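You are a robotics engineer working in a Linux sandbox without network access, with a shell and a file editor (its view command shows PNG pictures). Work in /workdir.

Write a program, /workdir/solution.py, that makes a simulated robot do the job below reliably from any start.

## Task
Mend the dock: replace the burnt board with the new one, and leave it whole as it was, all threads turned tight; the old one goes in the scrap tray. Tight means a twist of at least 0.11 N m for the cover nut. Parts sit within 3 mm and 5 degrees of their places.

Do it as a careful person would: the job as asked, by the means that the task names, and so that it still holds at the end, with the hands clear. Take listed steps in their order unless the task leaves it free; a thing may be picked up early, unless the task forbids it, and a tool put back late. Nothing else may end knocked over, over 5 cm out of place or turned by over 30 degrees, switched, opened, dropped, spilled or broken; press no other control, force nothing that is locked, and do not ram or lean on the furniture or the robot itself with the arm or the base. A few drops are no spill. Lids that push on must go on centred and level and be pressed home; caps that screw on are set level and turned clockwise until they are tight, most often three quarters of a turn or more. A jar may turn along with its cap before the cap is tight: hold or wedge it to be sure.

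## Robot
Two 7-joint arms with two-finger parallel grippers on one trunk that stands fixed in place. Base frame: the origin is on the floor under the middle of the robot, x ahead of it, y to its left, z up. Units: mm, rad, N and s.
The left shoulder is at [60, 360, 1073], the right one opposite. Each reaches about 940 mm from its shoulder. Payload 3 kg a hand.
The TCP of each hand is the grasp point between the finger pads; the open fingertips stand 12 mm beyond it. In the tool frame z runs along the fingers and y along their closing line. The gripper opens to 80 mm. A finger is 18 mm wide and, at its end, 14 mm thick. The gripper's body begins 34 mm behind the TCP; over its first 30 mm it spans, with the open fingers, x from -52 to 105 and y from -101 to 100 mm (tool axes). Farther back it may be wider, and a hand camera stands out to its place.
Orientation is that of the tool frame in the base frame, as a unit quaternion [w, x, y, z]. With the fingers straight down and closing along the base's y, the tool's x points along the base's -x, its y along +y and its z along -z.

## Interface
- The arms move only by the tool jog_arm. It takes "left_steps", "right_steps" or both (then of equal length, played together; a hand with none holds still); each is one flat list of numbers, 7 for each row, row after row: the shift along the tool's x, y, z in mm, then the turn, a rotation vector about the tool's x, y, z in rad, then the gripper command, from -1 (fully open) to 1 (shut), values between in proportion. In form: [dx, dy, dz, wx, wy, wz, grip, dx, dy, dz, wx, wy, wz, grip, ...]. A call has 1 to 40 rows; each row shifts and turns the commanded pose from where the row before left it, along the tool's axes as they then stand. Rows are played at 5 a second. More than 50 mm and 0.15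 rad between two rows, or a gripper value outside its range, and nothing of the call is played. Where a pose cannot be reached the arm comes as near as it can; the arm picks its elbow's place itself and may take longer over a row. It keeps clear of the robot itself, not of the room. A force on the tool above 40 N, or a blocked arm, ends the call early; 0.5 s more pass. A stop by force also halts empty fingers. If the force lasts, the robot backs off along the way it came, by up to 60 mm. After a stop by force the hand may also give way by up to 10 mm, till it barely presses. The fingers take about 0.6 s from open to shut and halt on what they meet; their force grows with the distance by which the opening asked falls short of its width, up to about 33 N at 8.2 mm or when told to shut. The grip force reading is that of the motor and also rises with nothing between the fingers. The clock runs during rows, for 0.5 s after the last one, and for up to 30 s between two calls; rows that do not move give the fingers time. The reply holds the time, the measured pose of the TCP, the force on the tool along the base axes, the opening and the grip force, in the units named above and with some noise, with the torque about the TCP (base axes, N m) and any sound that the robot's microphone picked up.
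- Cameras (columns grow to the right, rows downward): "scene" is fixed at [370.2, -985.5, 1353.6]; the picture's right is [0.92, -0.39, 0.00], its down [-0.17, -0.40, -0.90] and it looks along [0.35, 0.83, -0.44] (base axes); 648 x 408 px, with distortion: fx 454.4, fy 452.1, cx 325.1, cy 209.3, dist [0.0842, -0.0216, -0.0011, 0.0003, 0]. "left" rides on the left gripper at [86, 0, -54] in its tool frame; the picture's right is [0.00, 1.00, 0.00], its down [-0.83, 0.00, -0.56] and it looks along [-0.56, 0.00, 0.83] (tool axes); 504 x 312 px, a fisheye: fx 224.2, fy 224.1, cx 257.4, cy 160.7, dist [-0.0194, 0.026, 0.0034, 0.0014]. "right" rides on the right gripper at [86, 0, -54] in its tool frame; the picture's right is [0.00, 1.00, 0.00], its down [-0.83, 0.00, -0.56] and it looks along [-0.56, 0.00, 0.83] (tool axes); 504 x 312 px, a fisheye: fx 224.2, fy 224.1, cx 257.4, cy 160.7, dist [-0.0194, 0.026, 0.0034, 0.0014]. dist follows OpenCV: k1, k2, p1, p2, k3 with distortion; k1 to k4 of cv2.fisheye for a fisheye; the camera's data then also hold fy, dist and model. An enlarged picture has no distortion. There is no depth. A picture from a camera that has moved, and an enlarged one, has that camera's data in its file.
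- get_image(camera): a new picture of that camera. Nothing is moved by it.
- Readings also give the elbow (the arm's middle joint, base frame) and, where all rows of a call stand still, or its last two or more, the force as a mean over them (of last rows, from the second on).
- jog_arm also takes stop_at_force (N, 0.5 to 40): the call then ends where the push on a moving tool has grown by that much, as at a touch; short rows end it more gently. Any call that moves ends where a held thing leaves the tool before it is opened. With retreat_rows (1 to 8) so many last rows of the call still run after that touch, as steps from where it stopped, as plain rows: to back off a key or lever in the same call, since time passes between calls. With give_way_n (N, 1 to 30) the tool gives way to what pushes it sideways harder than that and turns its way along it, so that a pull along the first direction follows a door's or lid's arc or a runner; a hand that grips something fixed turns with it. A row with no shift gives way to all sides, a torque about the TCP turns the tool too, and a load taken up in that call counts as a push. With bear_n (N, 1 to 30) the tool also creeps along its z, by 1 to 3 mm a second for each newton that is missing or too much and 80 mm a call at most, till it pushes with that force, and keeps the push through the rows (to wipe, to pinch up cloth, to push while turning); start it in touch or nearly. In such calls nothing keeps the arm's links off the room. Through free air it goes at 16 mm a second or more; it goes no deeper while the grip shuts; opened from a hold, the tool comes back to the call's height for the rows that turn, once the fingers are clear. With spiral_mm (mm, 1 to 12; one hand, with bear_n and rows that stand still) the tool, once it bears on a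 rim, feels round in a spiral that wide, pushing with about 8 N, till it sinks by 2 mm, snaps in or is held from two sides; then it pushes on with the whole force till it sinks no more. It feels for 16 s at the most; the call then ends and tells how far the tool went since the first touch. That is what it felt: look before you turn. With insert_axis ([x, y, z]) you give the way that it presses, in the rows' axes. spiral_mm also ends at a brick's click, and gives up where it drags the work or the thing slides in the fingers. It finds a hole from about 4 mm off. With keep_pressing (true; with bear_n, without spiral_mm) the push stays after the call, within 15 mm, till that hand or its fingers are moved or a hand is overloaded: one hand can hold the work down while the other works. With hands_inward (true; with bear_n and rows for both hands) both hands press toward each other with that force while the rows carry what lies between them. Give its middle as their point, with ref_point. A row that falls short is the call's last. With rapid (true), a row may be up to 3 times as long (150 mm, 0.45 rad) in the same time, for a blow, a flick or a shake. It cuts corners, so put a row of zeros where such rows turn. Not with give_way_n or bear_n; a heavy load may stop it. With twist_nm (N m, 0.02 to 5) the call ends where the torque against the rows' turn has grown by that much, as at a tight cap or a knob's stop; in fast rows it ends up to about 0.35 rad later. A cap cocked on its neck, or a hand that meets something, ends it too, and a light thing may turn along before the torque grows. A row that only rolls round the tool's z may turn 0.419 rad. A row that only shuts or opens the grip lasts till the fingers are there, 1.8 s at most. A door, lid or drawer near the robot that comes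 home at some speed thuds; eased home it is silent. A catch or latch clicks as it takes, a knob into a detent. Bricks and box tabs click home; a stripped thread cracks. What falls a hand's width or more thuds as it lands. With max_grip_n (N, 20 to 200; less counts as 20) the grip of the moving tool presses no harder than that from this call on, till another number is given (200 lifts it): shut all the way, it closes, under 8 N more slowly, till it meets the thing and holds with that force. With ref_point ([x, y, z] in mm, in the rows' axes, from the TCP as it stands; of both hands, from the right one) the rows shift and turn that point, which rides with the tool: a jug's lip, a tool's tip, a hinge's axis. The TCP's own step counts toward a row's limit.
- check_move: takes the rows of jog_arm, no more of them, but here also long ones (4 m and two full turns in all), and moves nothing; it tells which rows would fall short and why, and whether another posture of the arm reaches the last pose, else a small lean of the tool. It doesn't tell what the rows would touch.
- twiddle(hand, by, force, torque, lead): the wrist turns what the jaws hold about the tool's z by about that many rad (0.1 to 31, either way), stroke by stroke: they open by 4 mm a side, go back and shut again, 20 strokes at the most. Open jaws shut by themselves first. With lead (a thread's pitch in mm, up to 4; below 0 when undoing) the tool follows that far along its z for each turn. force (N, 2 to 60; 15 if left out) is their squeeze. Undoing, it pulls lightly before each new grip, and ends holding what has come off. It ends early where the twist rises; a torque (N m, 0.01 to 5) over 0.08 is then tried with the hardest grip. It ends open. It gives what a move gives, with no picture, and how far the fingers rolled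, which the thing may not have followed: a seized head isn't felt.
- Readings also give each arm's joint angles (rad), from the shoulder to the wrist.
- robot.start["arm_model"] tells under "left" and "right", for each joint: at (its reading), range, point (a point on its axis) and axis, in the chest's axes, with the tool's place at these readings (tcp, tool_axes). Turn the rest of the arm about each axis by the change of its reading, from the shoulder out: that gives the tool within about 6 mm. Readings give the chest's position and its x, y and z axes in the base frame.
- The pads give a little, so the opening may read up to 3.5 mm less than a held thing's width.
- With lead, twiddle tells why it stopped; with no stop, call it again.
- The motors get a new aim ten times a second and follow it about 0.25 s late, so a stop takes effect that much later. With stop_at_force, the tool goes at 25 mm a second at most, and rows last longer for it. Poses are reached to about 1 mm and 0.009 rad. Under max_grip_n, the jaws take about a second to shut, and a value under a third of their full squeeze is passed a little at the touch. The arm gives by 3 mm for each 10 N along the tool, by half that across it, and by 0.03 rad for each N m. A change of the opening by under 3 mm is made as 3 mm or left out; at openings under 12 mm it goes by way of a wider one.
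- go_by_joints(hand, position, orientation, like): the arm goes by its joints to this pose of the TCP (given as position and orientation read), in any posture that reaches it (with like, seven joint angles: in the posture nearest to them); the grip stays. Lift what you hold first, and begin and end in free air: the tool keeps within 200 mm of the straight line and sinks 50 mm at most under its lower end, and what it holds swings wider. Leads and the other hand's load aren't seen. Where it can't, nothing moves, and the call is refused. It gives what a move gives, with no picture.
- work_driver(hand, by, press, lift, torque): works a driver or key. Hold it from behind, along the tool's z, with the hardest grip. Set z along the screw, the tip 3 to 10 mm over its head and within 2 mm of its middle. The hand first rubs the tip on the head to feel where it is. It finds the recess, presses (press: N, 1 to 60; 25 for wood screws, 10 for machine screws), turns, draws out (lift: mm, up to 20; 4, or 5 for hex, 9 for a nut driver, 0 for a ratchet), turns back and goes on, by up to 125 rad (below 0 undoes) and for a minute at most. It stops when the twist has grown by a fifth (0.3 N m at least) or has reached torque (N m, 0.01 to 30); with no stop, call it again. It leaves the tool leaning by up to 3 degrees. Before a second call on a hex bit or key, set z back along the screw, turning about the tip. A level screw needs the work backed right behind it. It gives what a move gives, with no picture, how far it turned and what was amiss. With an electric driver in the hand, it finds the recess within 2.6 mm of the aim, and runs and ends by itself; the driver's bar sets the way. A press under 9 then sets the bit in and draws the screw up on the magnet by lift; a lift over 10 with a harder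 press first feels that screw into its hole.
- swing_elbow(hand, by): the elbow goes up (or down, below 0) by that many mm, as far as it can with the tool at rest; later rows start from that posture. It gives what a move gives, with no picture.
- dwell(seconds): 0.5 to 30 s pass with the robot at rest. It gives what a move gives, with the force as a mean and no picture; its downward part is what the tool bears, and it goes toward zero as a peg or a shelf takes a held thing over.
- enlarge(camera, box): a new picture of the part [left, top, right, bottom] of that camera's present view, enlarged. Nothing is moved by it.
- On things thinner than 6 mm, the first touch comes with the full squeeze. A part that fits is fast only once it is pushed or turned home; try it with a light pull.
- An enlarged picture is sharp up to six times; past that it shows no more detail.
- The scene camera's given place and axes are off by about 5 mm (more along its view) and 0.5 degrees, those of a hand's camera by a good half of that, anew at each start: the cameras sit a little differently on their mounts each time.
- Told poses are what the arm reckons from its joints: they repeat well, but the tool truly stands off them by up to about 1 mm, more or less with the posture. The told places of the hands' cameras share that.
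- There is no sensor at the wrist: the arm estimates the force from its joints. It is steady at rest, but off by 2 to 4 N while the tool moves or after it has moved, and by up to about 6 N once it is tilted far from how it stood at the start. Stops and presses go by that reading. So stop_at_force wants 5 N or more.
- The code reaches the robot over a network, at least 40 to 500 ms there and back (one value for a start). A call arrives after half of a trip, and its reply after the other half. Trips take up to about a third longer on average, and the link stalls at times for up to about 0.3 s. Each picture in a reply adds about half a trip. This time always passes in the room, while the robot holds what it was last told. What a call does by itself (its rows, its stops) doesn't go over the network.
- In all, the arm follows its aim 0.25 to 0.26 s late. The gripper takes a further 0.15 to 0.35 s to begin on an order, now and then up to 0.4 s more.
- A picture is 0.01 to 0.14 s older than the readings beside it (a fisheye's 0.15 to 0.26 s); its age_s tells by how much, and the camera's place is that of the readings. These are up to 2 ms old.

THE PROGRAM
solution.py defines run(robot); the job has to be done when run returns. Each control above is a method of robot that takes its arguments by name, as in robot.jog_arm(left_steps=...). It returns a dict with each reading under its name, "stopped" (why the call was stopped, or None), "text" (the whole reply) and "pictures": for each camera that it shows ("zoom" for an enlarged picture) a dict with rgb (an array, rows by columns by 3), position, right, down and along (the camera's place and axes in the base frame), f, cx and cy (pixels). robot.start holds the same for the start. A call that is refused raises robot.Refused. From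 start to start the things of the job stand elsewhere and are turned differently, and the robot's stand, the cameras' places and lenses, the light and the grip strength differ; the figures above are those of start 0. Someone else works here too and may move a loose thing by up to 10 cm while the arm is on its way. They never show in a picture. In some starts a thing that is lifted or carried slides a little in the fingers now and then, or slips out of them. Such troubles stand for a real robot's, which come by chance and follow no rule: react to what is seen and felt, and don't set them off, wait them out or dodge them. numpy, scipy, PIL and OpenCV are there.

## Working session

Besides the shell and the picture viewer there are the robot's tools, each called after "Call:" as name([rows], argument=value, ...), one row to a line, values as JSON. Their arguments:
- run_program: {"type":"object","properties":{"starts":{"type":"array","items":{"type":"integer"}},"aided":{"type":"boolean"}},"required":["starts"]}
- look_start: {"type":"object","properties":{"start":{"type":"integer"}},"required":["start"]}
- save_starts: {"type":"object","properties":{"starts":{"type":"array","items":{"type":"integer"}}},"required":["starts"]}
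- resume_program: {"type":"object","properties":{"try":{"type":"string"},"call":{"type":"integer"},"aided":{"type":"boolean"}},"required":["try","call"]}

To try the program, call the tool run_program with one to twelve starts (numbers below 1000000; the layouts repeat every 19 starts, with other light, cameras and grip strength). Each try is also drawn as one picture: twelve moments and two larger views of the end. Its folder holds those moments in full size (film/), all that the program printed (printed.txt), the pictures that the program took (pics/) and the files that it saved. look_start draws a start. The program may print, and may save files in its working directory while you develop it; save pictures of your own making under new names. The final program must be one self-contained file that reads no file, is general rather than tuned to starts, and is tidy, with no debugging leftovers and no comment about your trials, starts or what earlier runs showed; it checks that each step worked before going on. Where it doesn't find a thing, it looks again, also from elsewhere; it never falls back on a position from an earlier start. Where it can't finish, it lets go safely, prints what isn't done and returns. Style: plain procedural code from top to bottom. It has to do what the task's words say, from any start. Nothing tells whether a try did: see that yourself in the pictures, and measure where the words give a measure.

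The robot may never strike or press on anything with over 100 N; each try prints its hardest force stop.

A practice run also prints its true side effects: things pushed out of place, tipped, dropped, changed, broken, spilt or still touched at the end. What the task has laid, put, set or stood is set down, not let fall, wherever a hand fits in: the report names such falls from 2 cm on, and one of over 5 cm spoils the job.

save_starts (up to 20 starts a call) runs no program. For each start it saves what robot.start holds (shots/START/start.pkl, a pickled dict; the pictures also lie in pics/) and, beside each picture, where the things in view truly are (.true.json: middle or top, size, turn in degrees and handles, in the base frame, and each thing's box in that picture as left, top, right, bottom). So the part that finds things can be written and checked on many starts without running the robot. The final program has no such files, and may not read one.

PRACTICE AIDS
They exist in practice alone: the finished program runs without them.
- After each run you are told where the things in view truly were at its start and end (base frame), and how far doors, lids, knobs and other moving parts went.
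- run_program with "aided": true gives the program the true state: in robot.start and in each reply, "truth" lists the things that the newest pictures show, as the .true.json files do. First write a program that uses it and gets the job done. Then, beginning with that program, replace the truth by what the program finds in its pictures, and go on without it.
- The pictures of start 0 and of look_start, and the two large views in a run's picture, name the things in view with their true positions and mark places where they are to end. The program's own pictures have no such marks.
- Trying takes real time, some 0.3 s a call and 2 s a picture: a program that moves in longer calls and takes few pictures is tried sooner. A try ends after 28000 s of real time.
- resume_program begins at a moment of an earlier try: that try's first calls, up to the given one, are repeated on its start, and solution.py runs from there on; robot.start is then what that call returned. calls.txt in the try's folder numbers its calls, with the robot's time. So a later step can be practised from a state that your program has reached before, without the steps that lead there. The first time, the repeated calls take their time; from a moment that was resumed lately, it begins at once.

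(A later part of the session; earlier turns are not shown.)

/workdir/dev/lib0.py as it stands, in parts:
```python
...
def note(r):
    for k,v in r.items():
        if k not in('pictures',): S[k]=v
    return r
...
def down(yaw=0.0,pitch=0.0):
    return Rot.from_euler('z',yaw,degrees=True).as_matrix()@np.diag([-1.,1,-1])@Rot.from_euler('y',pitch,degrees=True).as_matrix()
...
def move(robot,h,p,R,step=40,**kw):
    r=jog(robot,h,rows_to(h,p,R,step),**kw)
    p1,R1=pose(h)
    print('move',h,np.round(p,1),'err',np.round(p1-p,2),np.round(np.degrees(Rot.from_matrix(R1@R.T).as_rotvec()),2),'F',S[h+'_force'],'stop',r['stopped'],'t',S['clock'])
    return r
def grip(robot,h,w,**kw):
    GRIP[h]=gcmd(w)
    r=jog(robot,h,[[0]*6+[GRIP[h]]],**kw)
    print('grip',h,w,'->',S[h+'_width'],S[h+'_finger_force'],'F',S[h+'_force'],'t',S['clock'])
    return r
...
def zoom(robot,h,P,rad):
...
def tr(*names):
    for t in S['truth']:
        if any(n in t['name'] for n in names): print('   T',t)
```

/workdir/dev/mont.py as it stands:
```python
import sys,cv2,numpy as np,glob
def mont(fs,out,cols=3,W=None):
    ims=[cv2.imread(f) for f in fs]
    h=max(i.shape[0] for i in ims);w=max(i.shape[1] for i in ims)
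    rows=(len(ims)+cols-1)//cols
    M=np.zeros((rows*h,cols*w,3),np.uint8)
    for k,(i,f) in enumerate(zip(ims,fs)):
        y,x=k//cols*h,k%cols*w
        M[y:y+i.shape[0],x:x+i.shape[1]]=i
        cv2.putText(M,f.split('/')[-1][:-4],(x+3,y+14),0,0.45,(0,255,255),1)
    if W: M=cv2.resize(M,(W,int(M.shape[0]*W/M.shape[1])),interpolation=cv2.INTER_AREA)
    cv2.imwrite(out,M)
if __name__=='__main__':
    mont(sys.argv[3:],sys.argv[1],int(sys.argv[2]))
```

Call:
resume_program(try="005_start1", call=37, aided=true)

```text
start 1: the program ran to its end; ended at 458 s after 27 calls; force stops 0; side effects: none; picture: runs/006_start1/film.png
truly, at the start (base frame, mm): dock housing middle [653.0, 141.0, 881.0], turned -95.0 degrees; new board middle [640.0, 360.0, 866.0], turned -21.0 degrees; dock cover middle [653.0, 141.0, 904.0], turned -95.0 degrees; cover nut middle [658.0, 197.0, 902.0], turned -95.0 degrees; cover nut middle [648.0, 85.0, 902.0], turned -95.0 degrees; scrap tray top [611.0, -26.0, 862.0], turned -152.0 degrees; foam pad middle [633.0, 287.0, 862.0], turned -90.0 degrees; scrap tray middle [611.0, -26.0, 870.0], turned -152.0 degrees; dock leaflet middle [629.0, -429.0, 983.0], turned -89.0 degrees; repair mat middle [634.0, 127.0, 854.0], turned -90.0 degrees; front panel middle [880.0, 17.0, 856.0], turned -86.0 degrees; needle file middle [781.0, 109.0, 855.0], turned -90.0 degrees
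truly, at the end (base frame, mm): dock housing middle [652.0, 141.0, 881.0], turned -95.0 degrees; new board middle [640.0, 360.0, 866.0], turned -21.0 degrees; dock cover middle [652.0, 141.0, 904.0], turned -96.0 degrees; cover nut middle [570.0, 261.0, 863.0], turned -117.0 degrees; cover nut middle [571.0, 220.0, 863.0], turned -102.0 degrees; scrap tray top [611.0, -25.0, 862.0], turned -152.0 degrees; repair mat middle [634.0, 128.0, 854.0], turned -90.0 degrees; needle file middle [781.0, 109.0, 855.0], turned -90.0 degrees; foam pad middle [633.0, 288.0, 862.0], turned -90.0 degrees; scrap tray middle [611.0, -25.0, 870.0], turned -152.0 degrees; keyboard circuit board middle [846.0, 123.0, 857.0], turned -88.0 degrees; front panel middle [880.0, 17.0, 856.0], turned -86.0 degrees; printed spacer block middle [820.0, 350.0, 857.0], turned -85.0 degrees; sealed parts bag middle [941.0, 129.0, 859.0], turned -92.0 degrees; antistatic zip bag middle [919.0, 17.0, 857.0], turned -86.0 degrees; soldering mat middle [916.0, 17.0, 853.0], turned -90.0 degrees
truly, parts that move: escape key switch slides from 0 (shut) to 0 (open) mm: -0 at the start, -0 to -0 on the way, -0 at the end; tilde key switch slides from 0 (shut) to 0 (open) mm: -0 at the start, -0 to -0 on the way, -0 at the end; tab key switch slides from 0 (shut) to 0 (open) mm: -0 at the start, -0 to -0 on the way, -0 at the end; quote key switch slides from 0 (shut) to 0 (open) mm: -0 at the start, -0 to -0 on the way, -0 at the end; rewind key switch slides from 0 (shut) to 0 (open) mm: -0 at the start, -0 to -0 on the way, -0 at the end; menu key switch slides from 0 (shut) to 0 (open) mm: -0 at the start, -0 to -0 on the way, -0 at the end; one key switch slides from 0 (shut) to 0 (open) mm: -0 at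 the start, -0 to -0 on the way, -0 at the end

   T {'name': 'cover nut', 'centre': [647.0, 86.0, 906.0], 'size': [18.0, 18.0, 11.0], 'yaw': -169.0, 'tilt': 0, 'foot_top_z': [901.0, 912.0]}
{'stopped': 'it has come off its thread and is still held', 'clock': 445.1, 'left_position': [647.2, 84.9, 919.4], 'left_orientation': [0.001, 0.794, -0.607, -0.001], 'left_force': [-0.9, -0.9, 0.5], 'left_torque': [0.13, -0.1, -0.15], 'left_width': 17.0, 'left_finger_force': 22.3, 'left_joint angles': [0.888, 0.531, -0.503, 1.808, 0.321, 0.887, 2.073], 'fingers rolled': -9.425, 'strokes': 4} 42.558154582977295
   T {'name': 'dock housing', 'centre': [652.0, 141.0, 881.0], 'size': [140.0, 100.0, 47.0], 'yaw': -96.0, 'tilt': 0, 'foot_top_z': [858.0, 905.0]}
   T {'name': 'cover nut', 'centre': [570.0, 261.0, 863.0], 'size': [18.0, 18.0, 11.0], 'yaw': -117.0, 'tilt': 0, 'foot_top_z': [858.0, 869.0]}
   T {'name': 'cover nut', 'centre': [647.0, 85.0, 912.0], 'size': [18.0, 18.0, 11.0], 'yaw': 8.0, 'tilt': 0, 'foot_top_z': [907.0, 918.0]}
move left [647.2  84.9 944.4] err [0.1 0.8 0.1] [0. 0. 0.] F [0.0, -1.4, 0.5] stop None t 446.0
move left [570 220 945] err [-1.3 -0.2 -0.7] [-0.11  0.    0.64] F [-1.1, -0.9, 0.9] stop None t 449.4
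move left [570 220 885] err [0.  0.2 0.2] [ 0.34 -0.13 -0.5 ] F [-1.1, -1.4, 0.3] stop None t 450.4
move left [570 220 865] err [ 0.7 -0.2  5.6] [-0.1   0.35 -0.04] F [-1.4, 0.5, 1.2] stop stopped in row 11 (left hand): the force on the tool changed by as much as was asked; the commanded pose now lies on the row's line, as far along as the tool got t 453.1
grip left 30 -> 30.3 0.2 F [-1.2, 0.5, 0.7] t 454.3
move left [570 220 960] err [-0.5 -0.2  0.2] [-0.13 -0.34 -0.04] F [0.7, -1.0, 0.4] stop None t 455.6
grip left 80 -> 79.9 0.1 F [1.3, -1.6, 0.4] t 457.0
move left [653 142 980] err [ 0.3 -0.3 -0.5] [0.24 0.22 0.07] F [1.4, -0.8, 1.0] stop None t 458.2
zoom [144, 84, 370, 226] 434.6
zoom [291, 129, 374, 181] 1176.6
   T {'name': 'dock housing', 'centre': [652.0, 141.0, 881.0], 'size': [140.0, 100.0, 47.0], 'yaw': -95.0, 'tilt': 0, 'foot_top_z': [858.0, 905.0]}
   T {'name': 'dock cover', 'centre': [652.0, 141.0, 904.0], 'size': [140.0, 100.0, 22.0], 'yaw': -96.0, 'tilt': 0, 'foot_top_z': [893.0, 915.0]}
   T {'name': 'cover nut', 'centre': [570.0, 261.0, 863.0], 'size': [18.0, 18.0, 11.0], 'yaw': -117.0, 'tilt': 0, 'foot_top_z': [858.0, 869.0]}
   T {'name': 'cover nut', 'centre': [571.0, 220.0, 863.0], 'size': [18.0, 18.0, 11.0], 'yaw': -102.0, 'tilt': 0, 'foot_top_z': [858.0, 869.0]}
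```

```bash
cd /workdir; cat runs/005_start1/calls.txt | tail; cat runs/006_start1/calls.txt | tail -3; cut -c1-600 runs/006_start1/printed.txt;  python3 dev/mont.py pics/z.png 3 $(ls runs/006_start1/pics/*.png | head -9)
```

```text
28 163.7 s get_image
29 186.0 s twiddle
30 186.1 s enlarge
31 186.2 s get_image
32 247.3 s twiddle
33 247.3 s get_image
34 247.5 s enlarge
35 248.3 s jog_arm
36 248.3 s enlarge
37 248.4 s get_image
62 458.2 s enlarge
63 458.3 s enlarge
64 458.4 s get_image
move left [657 197 945] err [0.5 0.2 0.2] [-0.14  0.21  0.25] F [-0.6, -0.6, -0.5] stop None t 253.4
move left [657 197 945] err [-0.2  0.1  0.3] [-0.   -0.11 -0.27] F [-1.4, -0.5, 0.0] stop None t 255.4
zoom [201, 157, 313, 228] 955.1
move left [570 260 945] err [-0.3 -0.9  0.8] [ 0.11 -0.12  0.07] F [-0.1, -1.1, -0.1] stop None t 256.8
move left [570 260 885] err [-0.3  0.4  0.1] [ 0.11 -0.12  0.07] F [-0.1, -1.0, 0.9] stop None t 257.8
move left [570 260 865] err [0.  0.4 7.2] [-0.21  0.35  0.07] F [-2.1, -0.2, 2.1] stop stopped in row 9 (left hand): the force on the tool changed by as much as was asked; the commanded pose now lies on the row's line, as far along as the tool got t 260.2
grip left 30 -> 30.3 0.1 F [-1.9, -0.3, 1.7] t 261.4
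move left [570 260 945] err [ 0.1 -0.1  0.2] [ 0.23 -0.01  0.07] F [-0.1, 0.0, -0.4] stop None t 262.5
move left [648.  86. 945.] err [-0.9 -0.8  1. ] [ 0.11 -0.12 -0.16] F [0.3, 0.2, -0.7] stop None t 264.0
move left [648.   86.  910.5] err [-0.7 -0.3 -1. ] [-0.12 -0.22 -0.27] F [-0.1, -1.2, 0.4] stop None t 266.0
{'stopped': None, 'clock': 329.0, 'left_position': [646.8, 85.8, 912.2], 'left_orientation': [-0.003, 0.792, -0.61, 0.001], 'left_force': [0.4, -1.4, 0.5], 'left_mean force': [0.3, -1.34, 0.46], 'left_torque': [0.11, -0.01, 0.1], 'left_width': 28.2, 'left_finger_force': 0.0, 'left_joint angles': [0.878, 0.534, -0.487, 1.819, 0.314, 0.862, 2.072], 'fingers rolled': -14.486, 'strokes': 6} 79.95226335525513
   T {'name': 'dock housing', 'centre': [652.0, 142.0, 881.0], 'size': [140.0, 100.0, 47.0], 'yaw': -95.0, 'tilt': 0, 'foot_top_z': [858.0, 905.0]}
   T {'name': 'cover nut', 'centre': [570.0, 260.0, 863.0], 'size': [18.0, 18.0, 11.0], 'yaw': -117.0, 'tilt': 0, 'foot_top_z': [858.0, 869.0]}
   T {'name': 'cover nut', 'centre': [647.0, 86.0, 904.0], 'size': [18.0, 18.0, 11.0], 'yaw': 14.0, 'tilt': 0, 'foot_top_z': [899.0, 910.0]}
{'stopped': None, 'clock': 401.4, 'left_position': [646.5, 85.8, 914.0], 'left_orientation': [0.0, 0.794, -0.608, 0.001], 'left_force': [0.2, -0.6, -0.9], 'left_mean force': [0.19, -0.59, -0.98], 'left_torque': [0.1, -0.19, -0.19], 'left_width': 28.2, 'left_finger_force': 0.0, 'left_joint angles': [0.881, 0.534, -0.494, 1.817, 0.319, 0.867, 2.072], 'fingers rolled': -15.708, 'strokes': 6} 73.74128460884094
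   T {'name': 'dock housing', 'centre': [652.0, 141.0, 881.0], 'size': [140.0, 100.0, 47.0], 'yaw': -96.0, 'tilt': 0, 'foot_top_z': [858.0, 905.0]}
   T {'name': 'cover nut', 'centre': [570.0, 261.0, 863.0], 'size': [18.0, 18.0, 11.0], 'yaw': -117.0, 'tilt': 0, 'foot_top_z': [858.0, 869.0]}
   T {'name': 'cover nut', 'centre': [647.0, 86.0, 906.0], 'size': [18.0, 18.0, 11.0], 'yaw': -169.0, 'tilt': 0, 'foot_top_z': [901.0, 912.0]}
{'stopped': 'it has come off its thread and is still held', 'clock': 445.1, 'left_position': [647.2, 84.9, 919.4], 'left_orientation': [0.001, 0.794, -0.607, -0.001], 'left_force': [-0.9, -0.9, 0.5], 'left_torque': [0.13, -0.1, -0.15], 'left_width': 17.0, 'left_finger_force': 22.3, 'left_joint angles': [0.888, 0.531, -0.503, 1.808, 0.321, 0.887, 2.073], 'fingers rolled': -9.425, 'strokes': 4} 42.558154582977295
   T {'name': 'dock housing', 'centre': [652.0, 141.0, 881.0], 'size': [140.0, 100.0, 47.0], 'yaw': -96.0, 'tilt': 0, 'foot_top_z': [858.0, 905.0]}
   T {'name': 'cover nut', 'centre': [570.0, 261.0, 863.0], 'size': [18.0, 18.0, 11.0], 'yaw': -117.0, 'tilt': 0, 'foot_top_z': [858.0, 869.0]}
   T {'name': 'cover nut', 'centre': [647.0, 85.0, 912.0], 'size': [18.0, 18.0, 11.0], 'yaw': 8.0, 'tilt': 0, 'foot_top_z': [907.0, 918.0]}
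move left [647.2  84.9 944.4] err [0.1 0.8 0.1] [0. 0. 0.] F [0.0, -1.4, 0.5] stop None t 446.0
move left [570 220 945] err [-1.3 -0.2 -0.7] [-0.11  0.    0.64] F [-1.1, -0.9, 0.9] stop None t 449.4
move left [570 220 885] err [0.  0.2 0.2] [ 0.34 -0.13 -0.5 ] F [-1.1, -1.4, 0.3] stop None t 450.4
move left [570 220 865] err [ 0.7 -0.2  5.6] [-0.1   0.35 -0.04] F [-1.4, 0.5, 1.2] stop stopped in row 11 (left hand): the force on the tool changed by as much as was asked; the commanded pose now lies on the row's line, as far along as the tool got t 453.1
grip left 30 -> 30.3 0.2 F [-1.2, 0.5, 0.7] t 454.3
move left [570 220 960] err [-0.5 -0.2  0.2] [-0.13 -0.34 -0.04] F [0.7, -1.0, 0.4] stop None t 455.6
grip left 80 -> 79.9 0.1 F [1.3, -1.6, 0.4] t 457.0
move left [653 142 980] err [ 0.3 -0.3 -0.5] [0.24 0.22 0.07] F [1.4, -0.8, 1.0] stop None t 458.2
zoom [144, 84, 370, 226] 434.6
zoom [291, 129, 374, 181] 1176.6
   T {'name': 'dock housing', 'centre': [652.0, 141.0, 881.0], 'size': [140.0, 100.0, 47.0], 'yaw': -95.0, 'tilt': 0, 'foot_top_z': [858.0, 905.0]}
   T {'name': 'dock cover', 'centre': [652.0, 141.0, 904.0], 'size': [140.0, 100.0, 22.0], 'yaw': -96.0, 'tilt': 0, 'foot_top_z': [893.0, 915.0]}
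   T {'name': 'cover nut', 'centre': [570.0, 261.0, 863.0], 'size': [18.0, 18.0, 11.0], 'yaw': -117.0, 'tilt': 0, 'foot_top_z': [858.0, 869.0]}
   T {'name': 'cover nut', 'centre': [571.0, 220.0, 863.0], 'size': [18.0, 18.0, 11.0], 'yaw': -102.0, 'tilt': 0, 'foot_top_z': [858.0, 869.0]}
```

View /workdir/pics/z.png

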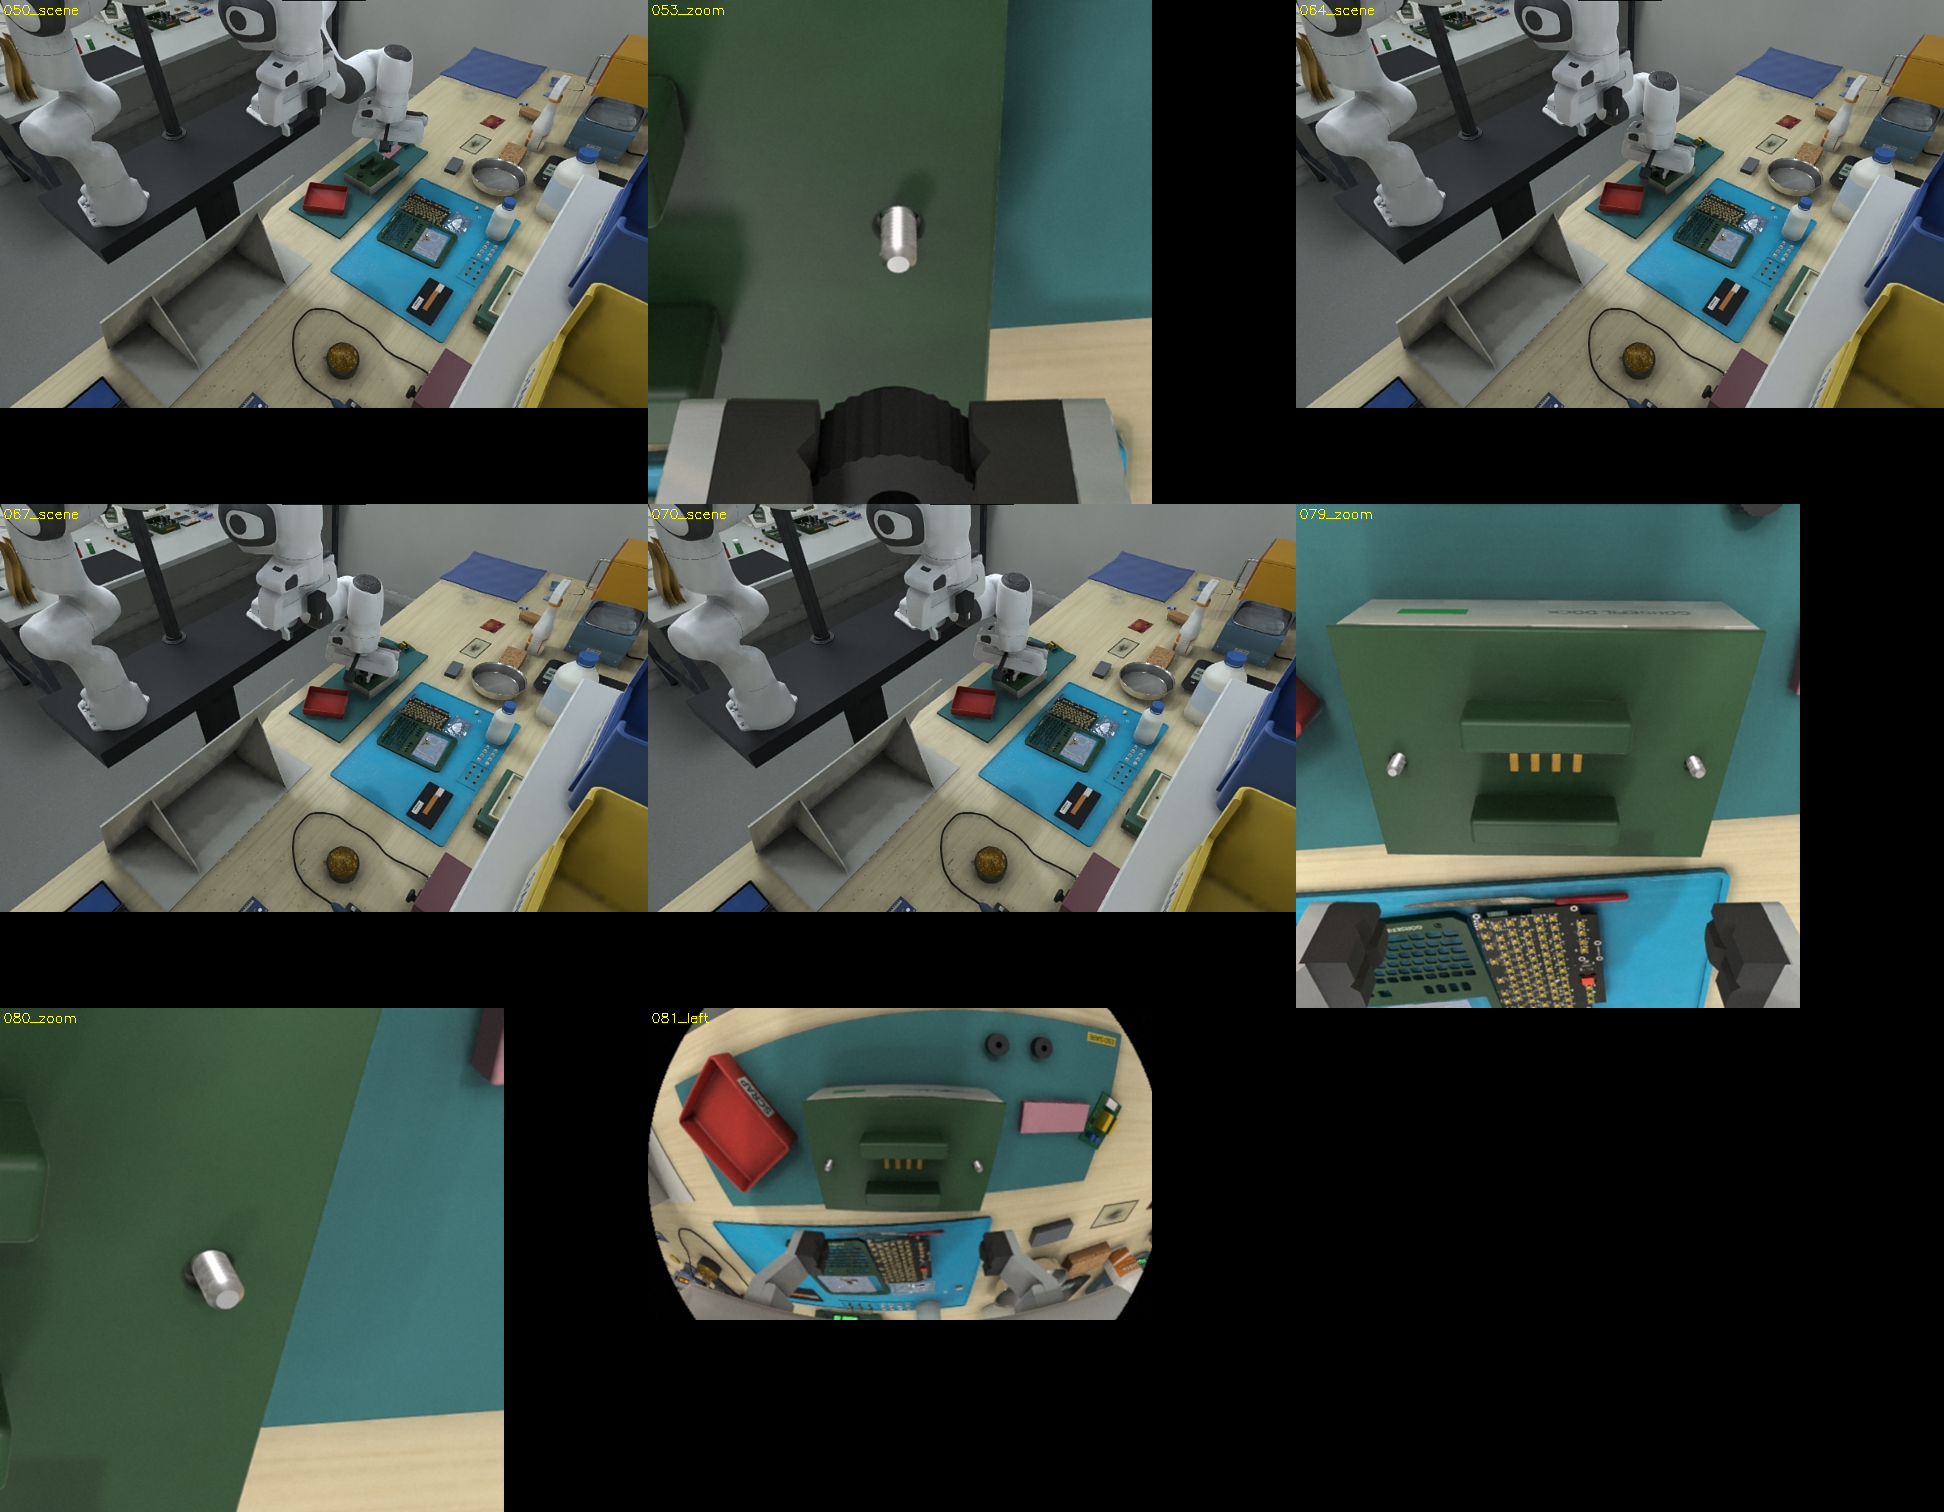

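```bash
cd /workdir; cat > dev/e5.py <<'E'
def run(robot):
    note(robot.start)
    robot.start['pictures']['left']=dict(f=224.2,fy=224.1,cx=257.4,cy=160.7,dist=[-0.0194,0.026,0.0034,0.0014],model='fisheye')
    h='left'
    d=np.array([652.4,141.2,0]); Z=np.array([0,0,1.])
    move(robot,h,d+950*Z,down(84.5))
    zoom(robot,h,d+900*Z,50)
    move(robot,h,d+912*Z,down(84.5),stop_at_force=8)
    grip(robot,h,0)
    zoom(robot,h,d+900*Z,50)
    move(robot,h,d+930*Z,down(84.5),step=3)
    move(robot,h,d+960*Z,down(84.5))
    note(robot.get_image(camera='left'));tr('nut','dock','shield','board')
    print(robot.dwell(seconds=1)['text'])
    zoom(robot,h,d+940*Z,50)
    c=np.array([640,500,0.])
    move(robot,h,c+960*Z,down(84.5))
    move(robot,h,c+880*Z,down(84.5))
    move(robot,h,c+865*Z,down(84.5),step=2,stop_at_force=6)
    grip(robot,h,80)
    move(robot,h,c+960*Z,down(84.5))
    note(robot.get_image(camera='left'));tr('nut','dock','shield','board')
    move(robot,h,d+960*Z,down(-5.5))
    zoom(robot,h,d+880*Z,50)
    move(robot,h,d+[40,0,960],down(-5.5,34))
    zoom(robot,h,d+880*Z,50)
    move(robot,h,d+[0,0,960],down(84.5))
    zoom(robot,h,d+880*Z,50)
    note(robot.get_image(camera='left'));tr('nut','dock','shield','board','')
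E
cat dev/lib0.py dev/e5.py > solution.py
```

```text
(no output)
```

Call:
resume_program(try="006_start1", call=64, aided=true)

```text
start 1: the program ran to its end; ended at 486 s after 23 calls; force stops 0; side effects: none; picture: runs/007_start1/film.png
truly, at the start (base frame, mm): dock housing middle [653.0, 141.0, 881.0], turned -95.0 degrees; new board middle [640.0, 360.0, 866.0], turned -21.0 degrees; dock cover middle [653.0, 141.0, 904.0], turned -95.0 degrees; cover nut middle [658.0, 197.0, 902.0], turned -95.0 degrees; cover nut middle [648.0, 85.0, 902.0], turned -95.0 degrees; scrap tray top [611.0, -26.0, 862.0], turned -152.0 degrees; foam pad middle [633.0, 287.0, 862.0], turned -90.0 degrees; scrap tray middle [611.0, -26.0, 870.0], turned -152.0 degrees; dock leaflet middle [629.0, -429.0, 983.0], turned -89.0 degrees; repair mat middle [634.0, 127.0, 854.0], turned -90.0 degrees; front panel middle [880.0, 17.0, 856.0], turned -86.0 degrees; needle file middle [781.0, 109.0, 855.0], turned -90.0 degrees
truly, at the end (base frame, mm): dock housing middle [652.0, 141.0, 881.0], turned -95.0 degrees; new board middle [640.0, 360.0, 866.0], turned -21.0 degrees; shield can middle [652.0, 141.0, 876.0], turned -96.0 degrees; dock cover middle [640.0, 500.0, 861.0], turned -96.0 degrees; cover nut middle [570.0, 261.0, 863.0], turned -117.0 degrees; cover nut middle [571.0, 220.0, 863.0], turned -102.0 degrees; scrap tray top [611.0, -25.0, 862.0], turned -152.0 degrees; repair mat middle [634.0, 128.0, 854.0], turned -90.0 degrees; needle file middle [781.0, 109.0, 855.0], turned -90.0 degrees; foam pad middle [633.0, 288.0, 862.0], turned -90.0 degrees; scrap tray middle [611.0, -25.0, 870.0], turned -152.0 degrees; keyboard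 circuit board middle [846.0, 123.0, 857.0], turned -88.0 degrees; blanking cap middle [863.0, 152.0, 860.0], turned -88.0 degrees; front panel middle [880.0, 17.0, 856.0], turned -86.0 degrees; printed spacer block middle [820.0, 350.0, 857.0], turned -85.0 degrees; trackpad module middle [900.0, 29.0, 862.0], turned -89.0 degrees
truly, parts that move: escape key switch slides from 0 (shut) to 0 (open) mm: -0 at the start, -0 to -0 on the way, -0 at the end; rewind key switch slides from 0 (shut) to 0 (open) mm: -0 at the start, -0 to -0 on the way, -0 at the end; tilde key switch slides from 0 (shut) to 0 (open) mm: -0 at the start, -0 to -0 on the way, -0 at the end; menu key switch slides from 0 (shut) to 0 (open) mm: -0 at the start, -0 to -0 on the way, -0 at the end; up key switch slides from 0 (shut) to 0 (open) mm: -0 at the start, -0 to -0 on the way, -0 at the end; tab key switch slides from 0 (shut) to 0 (open) mm: -0 at the start, -0 to -0 on the way, -0 at the end; one key switch slides from 0 (shut) to 0 (open) mm: -0 at the start, -0 to -0 on the way, -0 at the end; function key switch slides from 0 (shut) to 0 (open) mm: -0 at the start, -0 to -0 on the way, -0 at the end
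-0.13] F [-1.7, -0.4, -0.8] stop None t 482.8
zoom [149, 95, 356, 225] 488.0
move left [652.4 141.2 960. ] err [-0.3  0.  -0.9] [0.19 0.48 0.39] F [0.0, -1.9, -0.6] stop None t 485.8
zoom [143, 84, 369, 226] 434.6
   T {'name': 'dock housing', 'centre': [652.0, 141.0, 881.0], 'size': [140.0, 100.0, 47.0], 'yaw': -95.0, 'tilt': 0, 'foot_top_z': [858.0, 905.0]}
   T {'name': 'new board', 'centre': [640.0, 360.0, 866.0], 'size': [60.0, 42.0, 16.0], 'yaw': -21.0, 'tilt': 0, 'foot_top_z': [858.0, 874.0]}
   T {'name': 'shield can', 'centre': [652.0, 141.0, 876.0], 'size': [70.0, 52.0, 27.0], 'yaw': -96.0, 'tilt': 0, 'foot_top_z': [863.0, 889.0]}
   T {'name': 'dock cover', 'centre': [640.0, 500.0, 861.0], 'size': [140.0, 100.0, 22.0], 'yaw': -96.0, 'tilt': 0, 'foot_top_z': [850.0, 872.0]}
   T {'name': 'cover nut', 'centre': [570.0, 261.0, 863.0], 'size': [18.0, 18.0, 11.0], 'yaw': -117.0, 'tilt': 0, 'foot_top_z': [858.0, 869.0]}
   T {'name': 'cover nut', 'centre': [571.0, 220.0, 863.0], 'size': [18.0, 18.0, 11.0], 'yaw': -102.0, 'tilt': 0, 'foot_top_z': [858.0, 869.0]}
   T {'name': 'scrap tray', 'top': [611.0, -25.0, 862.0], 'size': [104.0, 90.0], 'yaw': -152.0}
   T {'name': 'repair mat', 'centre': [634.0, 128.0, 854.0], 'size': [480.0, 180.0, 8.0], 'yaw': -90.0, 'tilt': 0, 'foot_top_z': [850.0, 858.0]}
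   T {'name': 'needle file', 'centre': [781.0, 109.0, 855.0], 'size': [143.0, 7.0, 5.0], 'yaw': -90.0, 'tilt': 0, 'foot_top_z': [853.0, 858.0]}
   T {'name': 'foam pad', 'centre': [633.0, 288.0, 862.0], 'size': [80.0, 30.0, 8.0], 'yaw': -90.0, 'tilt': 0, 'foot_top_z': [858.0, 866.0]}
   T {'name': 'scrap tray', 'centre': [611.0, -25.0, 870.0], 'size': [115.0, 100.0, 24.0], 'yaw': -152.0, 'tilt': 0, 'foot_top_z': [858.0, 882.0]}
   T {'name': 'keyboard circuit board', 'centre': [846.0, 123.0, 857.0], 'size': [80.0, 125.0, 7.0], 'yaw': -88.0, 'tilt': 0, 'foot_top_z': [853.0, 860.0]}
   T {'name': 'blanking cap', 'centre': [863.0, 152.0, 860.0], 'size': [8.0, 8.0, 5.0], 'yaw': -88.0, 'tilt': 0, 'foot_top_z': [858.0, 863.0]}
   T {'name': 'front panel', 'centre': [880.0, 17.0, 856.0], 'size': [131.0, 175.0, 6.0], 'yaw': -86.0, 'tilt': 0, 'foot_top_z': [853.0, 859.0]}
   T {'name': 'printed spacer block', 'centre': [820.0, 350.0, 857.0], 'size': [70.0, 36.0, 14.0], 'yaw': -85.0, 'tilt': 0, 'foot_top_z': [850.0, 864.0]}
   T {'name': 'trackpad module', 'centre': [900.0, 29.0, 862.0], 'size': [22.0, 9.0, 3.0], 'yaw': -89.0, 'tilt': 0, 'foot_top_z': [861.0, 864.0]}
```

```bash
cd /workdir; cat runs/007_start1/calls.txt | tail -3; cut -c1-300 runs/007_start1/printed.txt | grep -v -e right_ -e chest;  python3 dev/mont.py pics/z.png 3 $(ls runs/007_start1/pics/*.png | tail -9)
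```

```text
85 485.8 s jog_arm
86 485.9 s enlarge
87 485.9 s get_image
move left [652.4 141.2 950. ] err [-0.7  0.7 -0.2] [-0.08 -0.08  0.07] F [-0.5, -1.2, 0.9] stop None t 461.4
zoom [123, 98, 390, 264] 339.1
move left [652.4 141.2 912. ] err [ 0.  -0.5 -0.5] [ 0.    0.   -0.18] F [0.5, -0.5, -0.1] stop None t 463.6
grip left 0 -> 52.7 21.7 F [0.1, -0.3, -0.4] t 465.5
zoom [92, 130, 423, 312] 224.1
move left [652.4 141.2 930. ] err [0.  0.3 0.3] [-0.01 -0.16 -0.09] F [-1.4, 0.4, -0.8] stop None t 467.5
move left [652.4 141.2 960. ] err [ 1.1 -0.2  0.4] [ 0.25  0.07 -0.09] F [-0.5, -0.9, -0.9] stop None t 468.3
   T {'name': 'dock housing', 'centre': [652.0, 141.0, 881.0], 'size': [140.0, 100.0, 47.0], 'yaw': -95.0, 'tilt': 0, 'foot_top_z': [858.0, 905.0]}
   T {'name': 'new board', 'centre': [640.0, 360.0, 866.0], 'size': [60.0, 42.0, 16.0], 'yaw': -21.0, 'tilt': 0, 'foot_top_z': [858.0, 874.0]}
   T {'name': 'shield can', 'centre': [652.0, 141.0, 876.0], 'size': [70.0, 52.0, 27.0], 'yaw': -96.0, 'tilt': 0, 'foot_top_z': [863.0, 889.0]}
   T {'name': 'dock cover', 'centre': [653.0, 141.0, 953.0], 'size': [140.0, 100.0, 22.0], 'yaw': -96.0, 'tilt': 0, 'foot_top_z': [941.0, 964.0]}
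   T {'name': 'cover nut', 'centre': [570.0, 261.0, 863.0], 'size': [18.0, 18.0, 11.0], 'yaw': -117.0, 'tilt': 0, 'foot_top_z': [858.0, 869.0]}
   T {'name': 'cover nut', 'centre': [571.0, 220.0, 863.0], 'size': [18.0, 18.0, 11.0], 'yaw': -102.0, 'tilt': 0, 'foot_top_z': [858.0, 869.0]}
clock: 469.9
left_position: [653.4, 141.0, 960.2]
left_orientation: [0.001, -0.672, 0.741, 0.002]
left_force: [-0.9, -0.8, -0.5]
left_mean force: [-0.86, -0.83, -0.59]
left_torque: [0.06, -0.21, -0.08]
left_width: 52.7
left_finger_force: 22.0
left_joint angles: [0.874, 0.433, -0.574, 1.855, 0.283, 0.939, 1.646]
left_elbow: [219.8, 238.8, 1331.0]
zoom [102, 120, 417, 312] 241.5
move left [640. 500. 960.] err [-1.8 -0.5 -1.1] [-0.08  0.08  0.23] F [-1.0, -1.4, -0.5] stop None t 472.4
move left [640. 500. 880.] err [0.  1.3 0.6] [0.   0.   0.31] F [0.6, -1.3, -0.2] stop None t 473.4
move left [640. 500. 865.] err [-0.5 -0.2  3.8] [ 0.    0.   -0.34] F [-0.8, -1.5, 0.1] stop stopped in row 8 (left hand): the force on the tool changed by as much as was asked; the commanded pose now lies on the row's line, as far along as the tool got t 475.6
grip left 80 -> 79.6 0.0 F [-0.7, -1.7, 0.6] t 476.7
move left [640. 500. 960.] err [ 0.1  0.  -0.2] [ 0.    0.   -0.18] F [0.1, -1.2, -1.4] stop None t 477.9
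   T {'name': 'dock housing', 'centre': [652.0, 141.0, 881.0], 'size': [140.0, 100.0, 47.0], 'yaw': -95.0, 'tilt': 0, 'foot_top_z': [858.0, 905.0]}
   T {'name': 'new board', 'centre': [640.0, 360.0, 866.0], 'size': [60.0, 42.0, 16.0], 'yaw': -21.0, 'tilt': 0, 'foot_top_z': [858.0, 874.0]}
   T {'name': 'shield can', 'centre': [652.0, 141.0, 876.0], 'size': [70.0, 52.0, 27.0], 'yaw': -96.0, 'tilt': 0, 'foot_top_z': [863.0, 889.0]}
   T {'name': 'dock cover', 'centre': [640.0, 500.0, 861.0], 'size': [140.0, 100.0, 22.0], 'yaw': -96.0, 'tilt': 0, 'foot_top_z': [850.0, 872.0]}
   T {'name': 'cover nut', 'centre': [570.0, 261.0, 863.0], 'size': [18.0, 18.0, 11.0], 'yaw': -117.0, 'tilt': 0, 'foot_top_z': [858.0, 869.0]}
   T {'name': 'cover nut', 'centre': [571.0, 220.0, 863.0], 'size': [18.0, 18.0, 11.0], 'yaw': -102.0, 'tilt': 0, 'foot_top_z': [858.0, 869.0]}
   T {'name': 'audio board', 'centre': [810.0, 670.0, 853.0], 'size': [80.0, 56.0, 7.0], 'yaw': -96.0, 'tilt': 0, 'foot_top_z': [850.0, 857.0]}
move left [652.4 141.2 960. ] err [-0.1 -0.1  0.6] [ 0.23 -0.01 -0.12] F [0.4, 1.4, 0.9] stop None t 481.0
zoom [145, 84, 369, 224] 439.3
move left [692.4 141.2 960. ] err [0.5 0.1 0.3] [-0.41 -0.23 -0.13] F [-1.7, -0.4, -0.8] stop None t 482.8
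zoom [149, 95, 356, 225] 488.0
move left [652.4 141.2 960. ] err [-0.3  0.  -0.9] [0.19 0.48 0.39] F [0.0, -1.9, -0.6] stop None t 485.8
zoom [143, 84, 369, 226] 434.6
   T {'name': 'dock housing', 'centre': [652.0, 141.0, 881.0], 'size': [140.0, 100.0, 47.0], 'yaw': -95.0, 'tilt': 0, 'foot_top_z': [858.0, 905.0]}
   T {'name': 'new board', 'centre': [640.0, 360.0, 866.0], 'size': [60.0, 42.0, 16.0], 'yaw': -21.0, 'tilt': 0, 'foot_top_z': [858.0, 874.0]}
   T {'name': 'shield can', 'centre': [652.0, 141.0, 876.0], 'size': [70.0, 52.0, 27.0], 'yaw': -96.0, 'tilt': 0, 'foot_top_z': [863.0, 889.0]}
   T {'name': 'dock cover', 'centre': [640.0, 500.0, 861.0], 'size': [140.0, 100.0, 22.0], 'yaw': -96.0, 'tilt': 0, 'foot_top_z': [850.0, 872.0]}
   T {'name': 'cover nut', 'centre': [570.0, 261.0, 863.0], 'size': [18.0, 18.0, 11.0], 'yaw': -117.0, 'tilt': 0, 'foot_top_z': [858.0, 869.0]}
   T {'name': 'cover nut', 'centre': [571.0, 220.0, 863.0], 'size': [18.0, 18.0, 11.0], 'yaw': -102.0, 'tilt': 0, 'foot_top_z': [858.0, 869.0]}
   T {'name': 'scrap tray', 'top': [611.0, -25.0, 862.0], 'size': [104.0, 90.0], 'yaw': -152.0}
   T {'name': 'repair mat', 'centre': [634.0, 128.0, 854.0], 'size': [480.0, 180.0, 8.0], 'yaw': -90.0, 'tilt': 0, 'foot_top_z': [850.0, 858.0]}
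   T {'name': 'needle file', 'centre': [781.0, 109.0, 855.0], 'size': [143.0, 7.0, 5.0], 'yaw': -90.0, 'tilt': 0, 'foot_top_z': [853.0, 858.0]}
   T {'name': 'foam pad', 'centre': [633.0, 288.0, 862.0], 'size': [80.0, 30.0, 8.0], 'yaw': -90.0, 'tilt': 0, 'foot_top_z': [858.0, 866.0]}
   T {'name': 'scrap tray', 'centre': [611.0, -25.0, 870.0], 'size': [115.0, 100.0, 24.0], 'yaw': -152.0, 'tilt': 0, 'foot_top_z': [858.0, 882.0]}
   T {'name': 'keyboard circuit board', 'centre': [846.0, 123.0, 857.0], 'size': [80.0, 125.0, 7.0], 'yaw': -88.0, 'tilt': 0, 'foot_top_z': [853.0, 860.0]}
   T {'name': 'blanking cap', 'centre': [863.0, 152.0, 860.0], 'size': [8.0, 8.0, 5.0], 'yaw': -88.0, 'tilt': 0, 'foot_top_z': [858.0, 863.0]}
   T {'name': 'front panel', 'centre': [880.0, 17.0, 856.0], 'size': [131.0, 175.0, 6.0], 'yaw': -86.0, 'tilt': 0, 'foot_top_z': [853.0, 859.0]}
   T {'name': 'printed spacer block', 'centre': [820.0, 350.0, 857.0], 'size': [70.0, 36.0, 14.0], 'yaw': -85.0, 'tilt': 0, 'foot_top_z': [850.0, 864.0]}
   T {'name': 'trackpad module', 'centre': [900.0, 29.0, 862.0], 'size': [22.0, 9.0, 3.0], 'yaw': -89.0, 'tilt': 0, 'foot_top_z': [861.0, 864.0]}
```

View /workdir/pics/z.png

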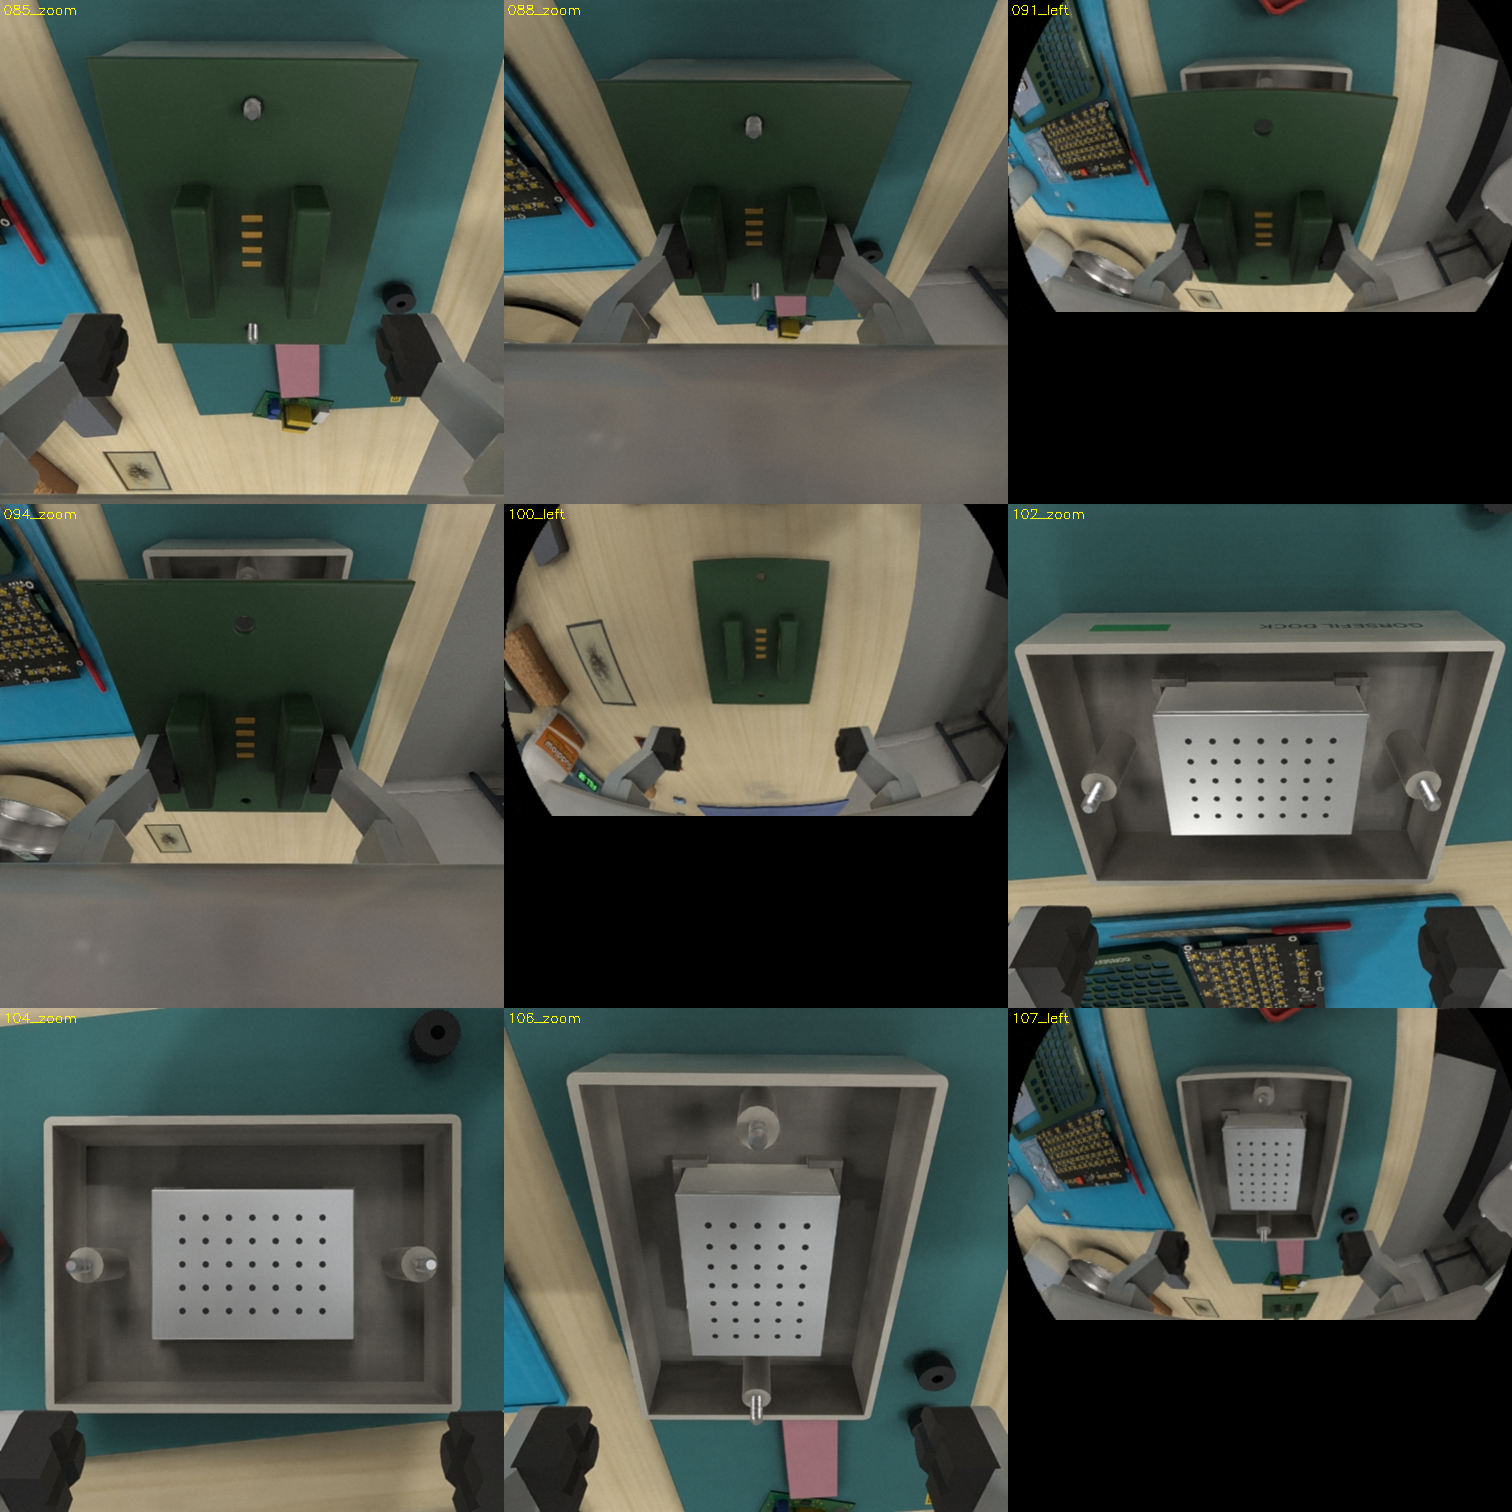

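```bash
cd /workdir; cat > dev/e6.py <<'E'
def run(robot):
    note(robot.start)
    robot.start['pictures']['left']=dict(f=224.2,fy=224.1,cx=257.4,cy=160.7,dist=[-0.0194,0.026,0.0034,0.0014],model='fisheye')
    h='left'
    d=np.array([652.4,141.2,0]); Z=np.array([0,0,1.])
    grip(robot,h,59)
    move(robot,h,d+910*Z,down(84.5))
    zoom(robot,h,d+890*Z,40)
    move(robot,h,d+891*Z,down(84.5),step=3,stop_at_force=6)
    zoom(robot,h,d+890*Z,40)
    grip(robot,h,0)
    move(robot,h,d+910*Z,down(84.5),step=2,stop_at_force=10)
    move(robot,h,d+960*Z,down(84.5))
    note(robot.get_image(camera='left'));tr('housing','shield','board')
    c=np.array([740,480,0.])
    move(robot,h,c+960*Z,down(84.5))
    move(robot,h,c+890*Z,down(84.5))
    move(robot,h,c+870*Z,down(84.5),step=2,stop_at_force=6)
    grip(robot,h,80)
    move(robot,h,c+960*Z,down(84.5))
    zoom(robot,h,c+870*Z,40)
    move(robot,h,d+940*Z,down(-5.5))
    zoom(robot,h,d+870*Z,40)
    move(robot,h,d+[50,0,950],down(-5.5,34))
    zoom(robot,h,d+870*Z,40)
    move(robot,h,d+[0,0,940],down(84.5))
    zoom(robot,h,d+870*Z,40)
    move(robot,h,d+[0,0,940],down(174.5))
    zoom(robot,h,d+870*Z,40)
    note(robot.get_image(camera='left'));tr('housing','shield','board')
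E
cat dev/lib0.py dev/e6.py > solution.py
```

```text
(no output)
```

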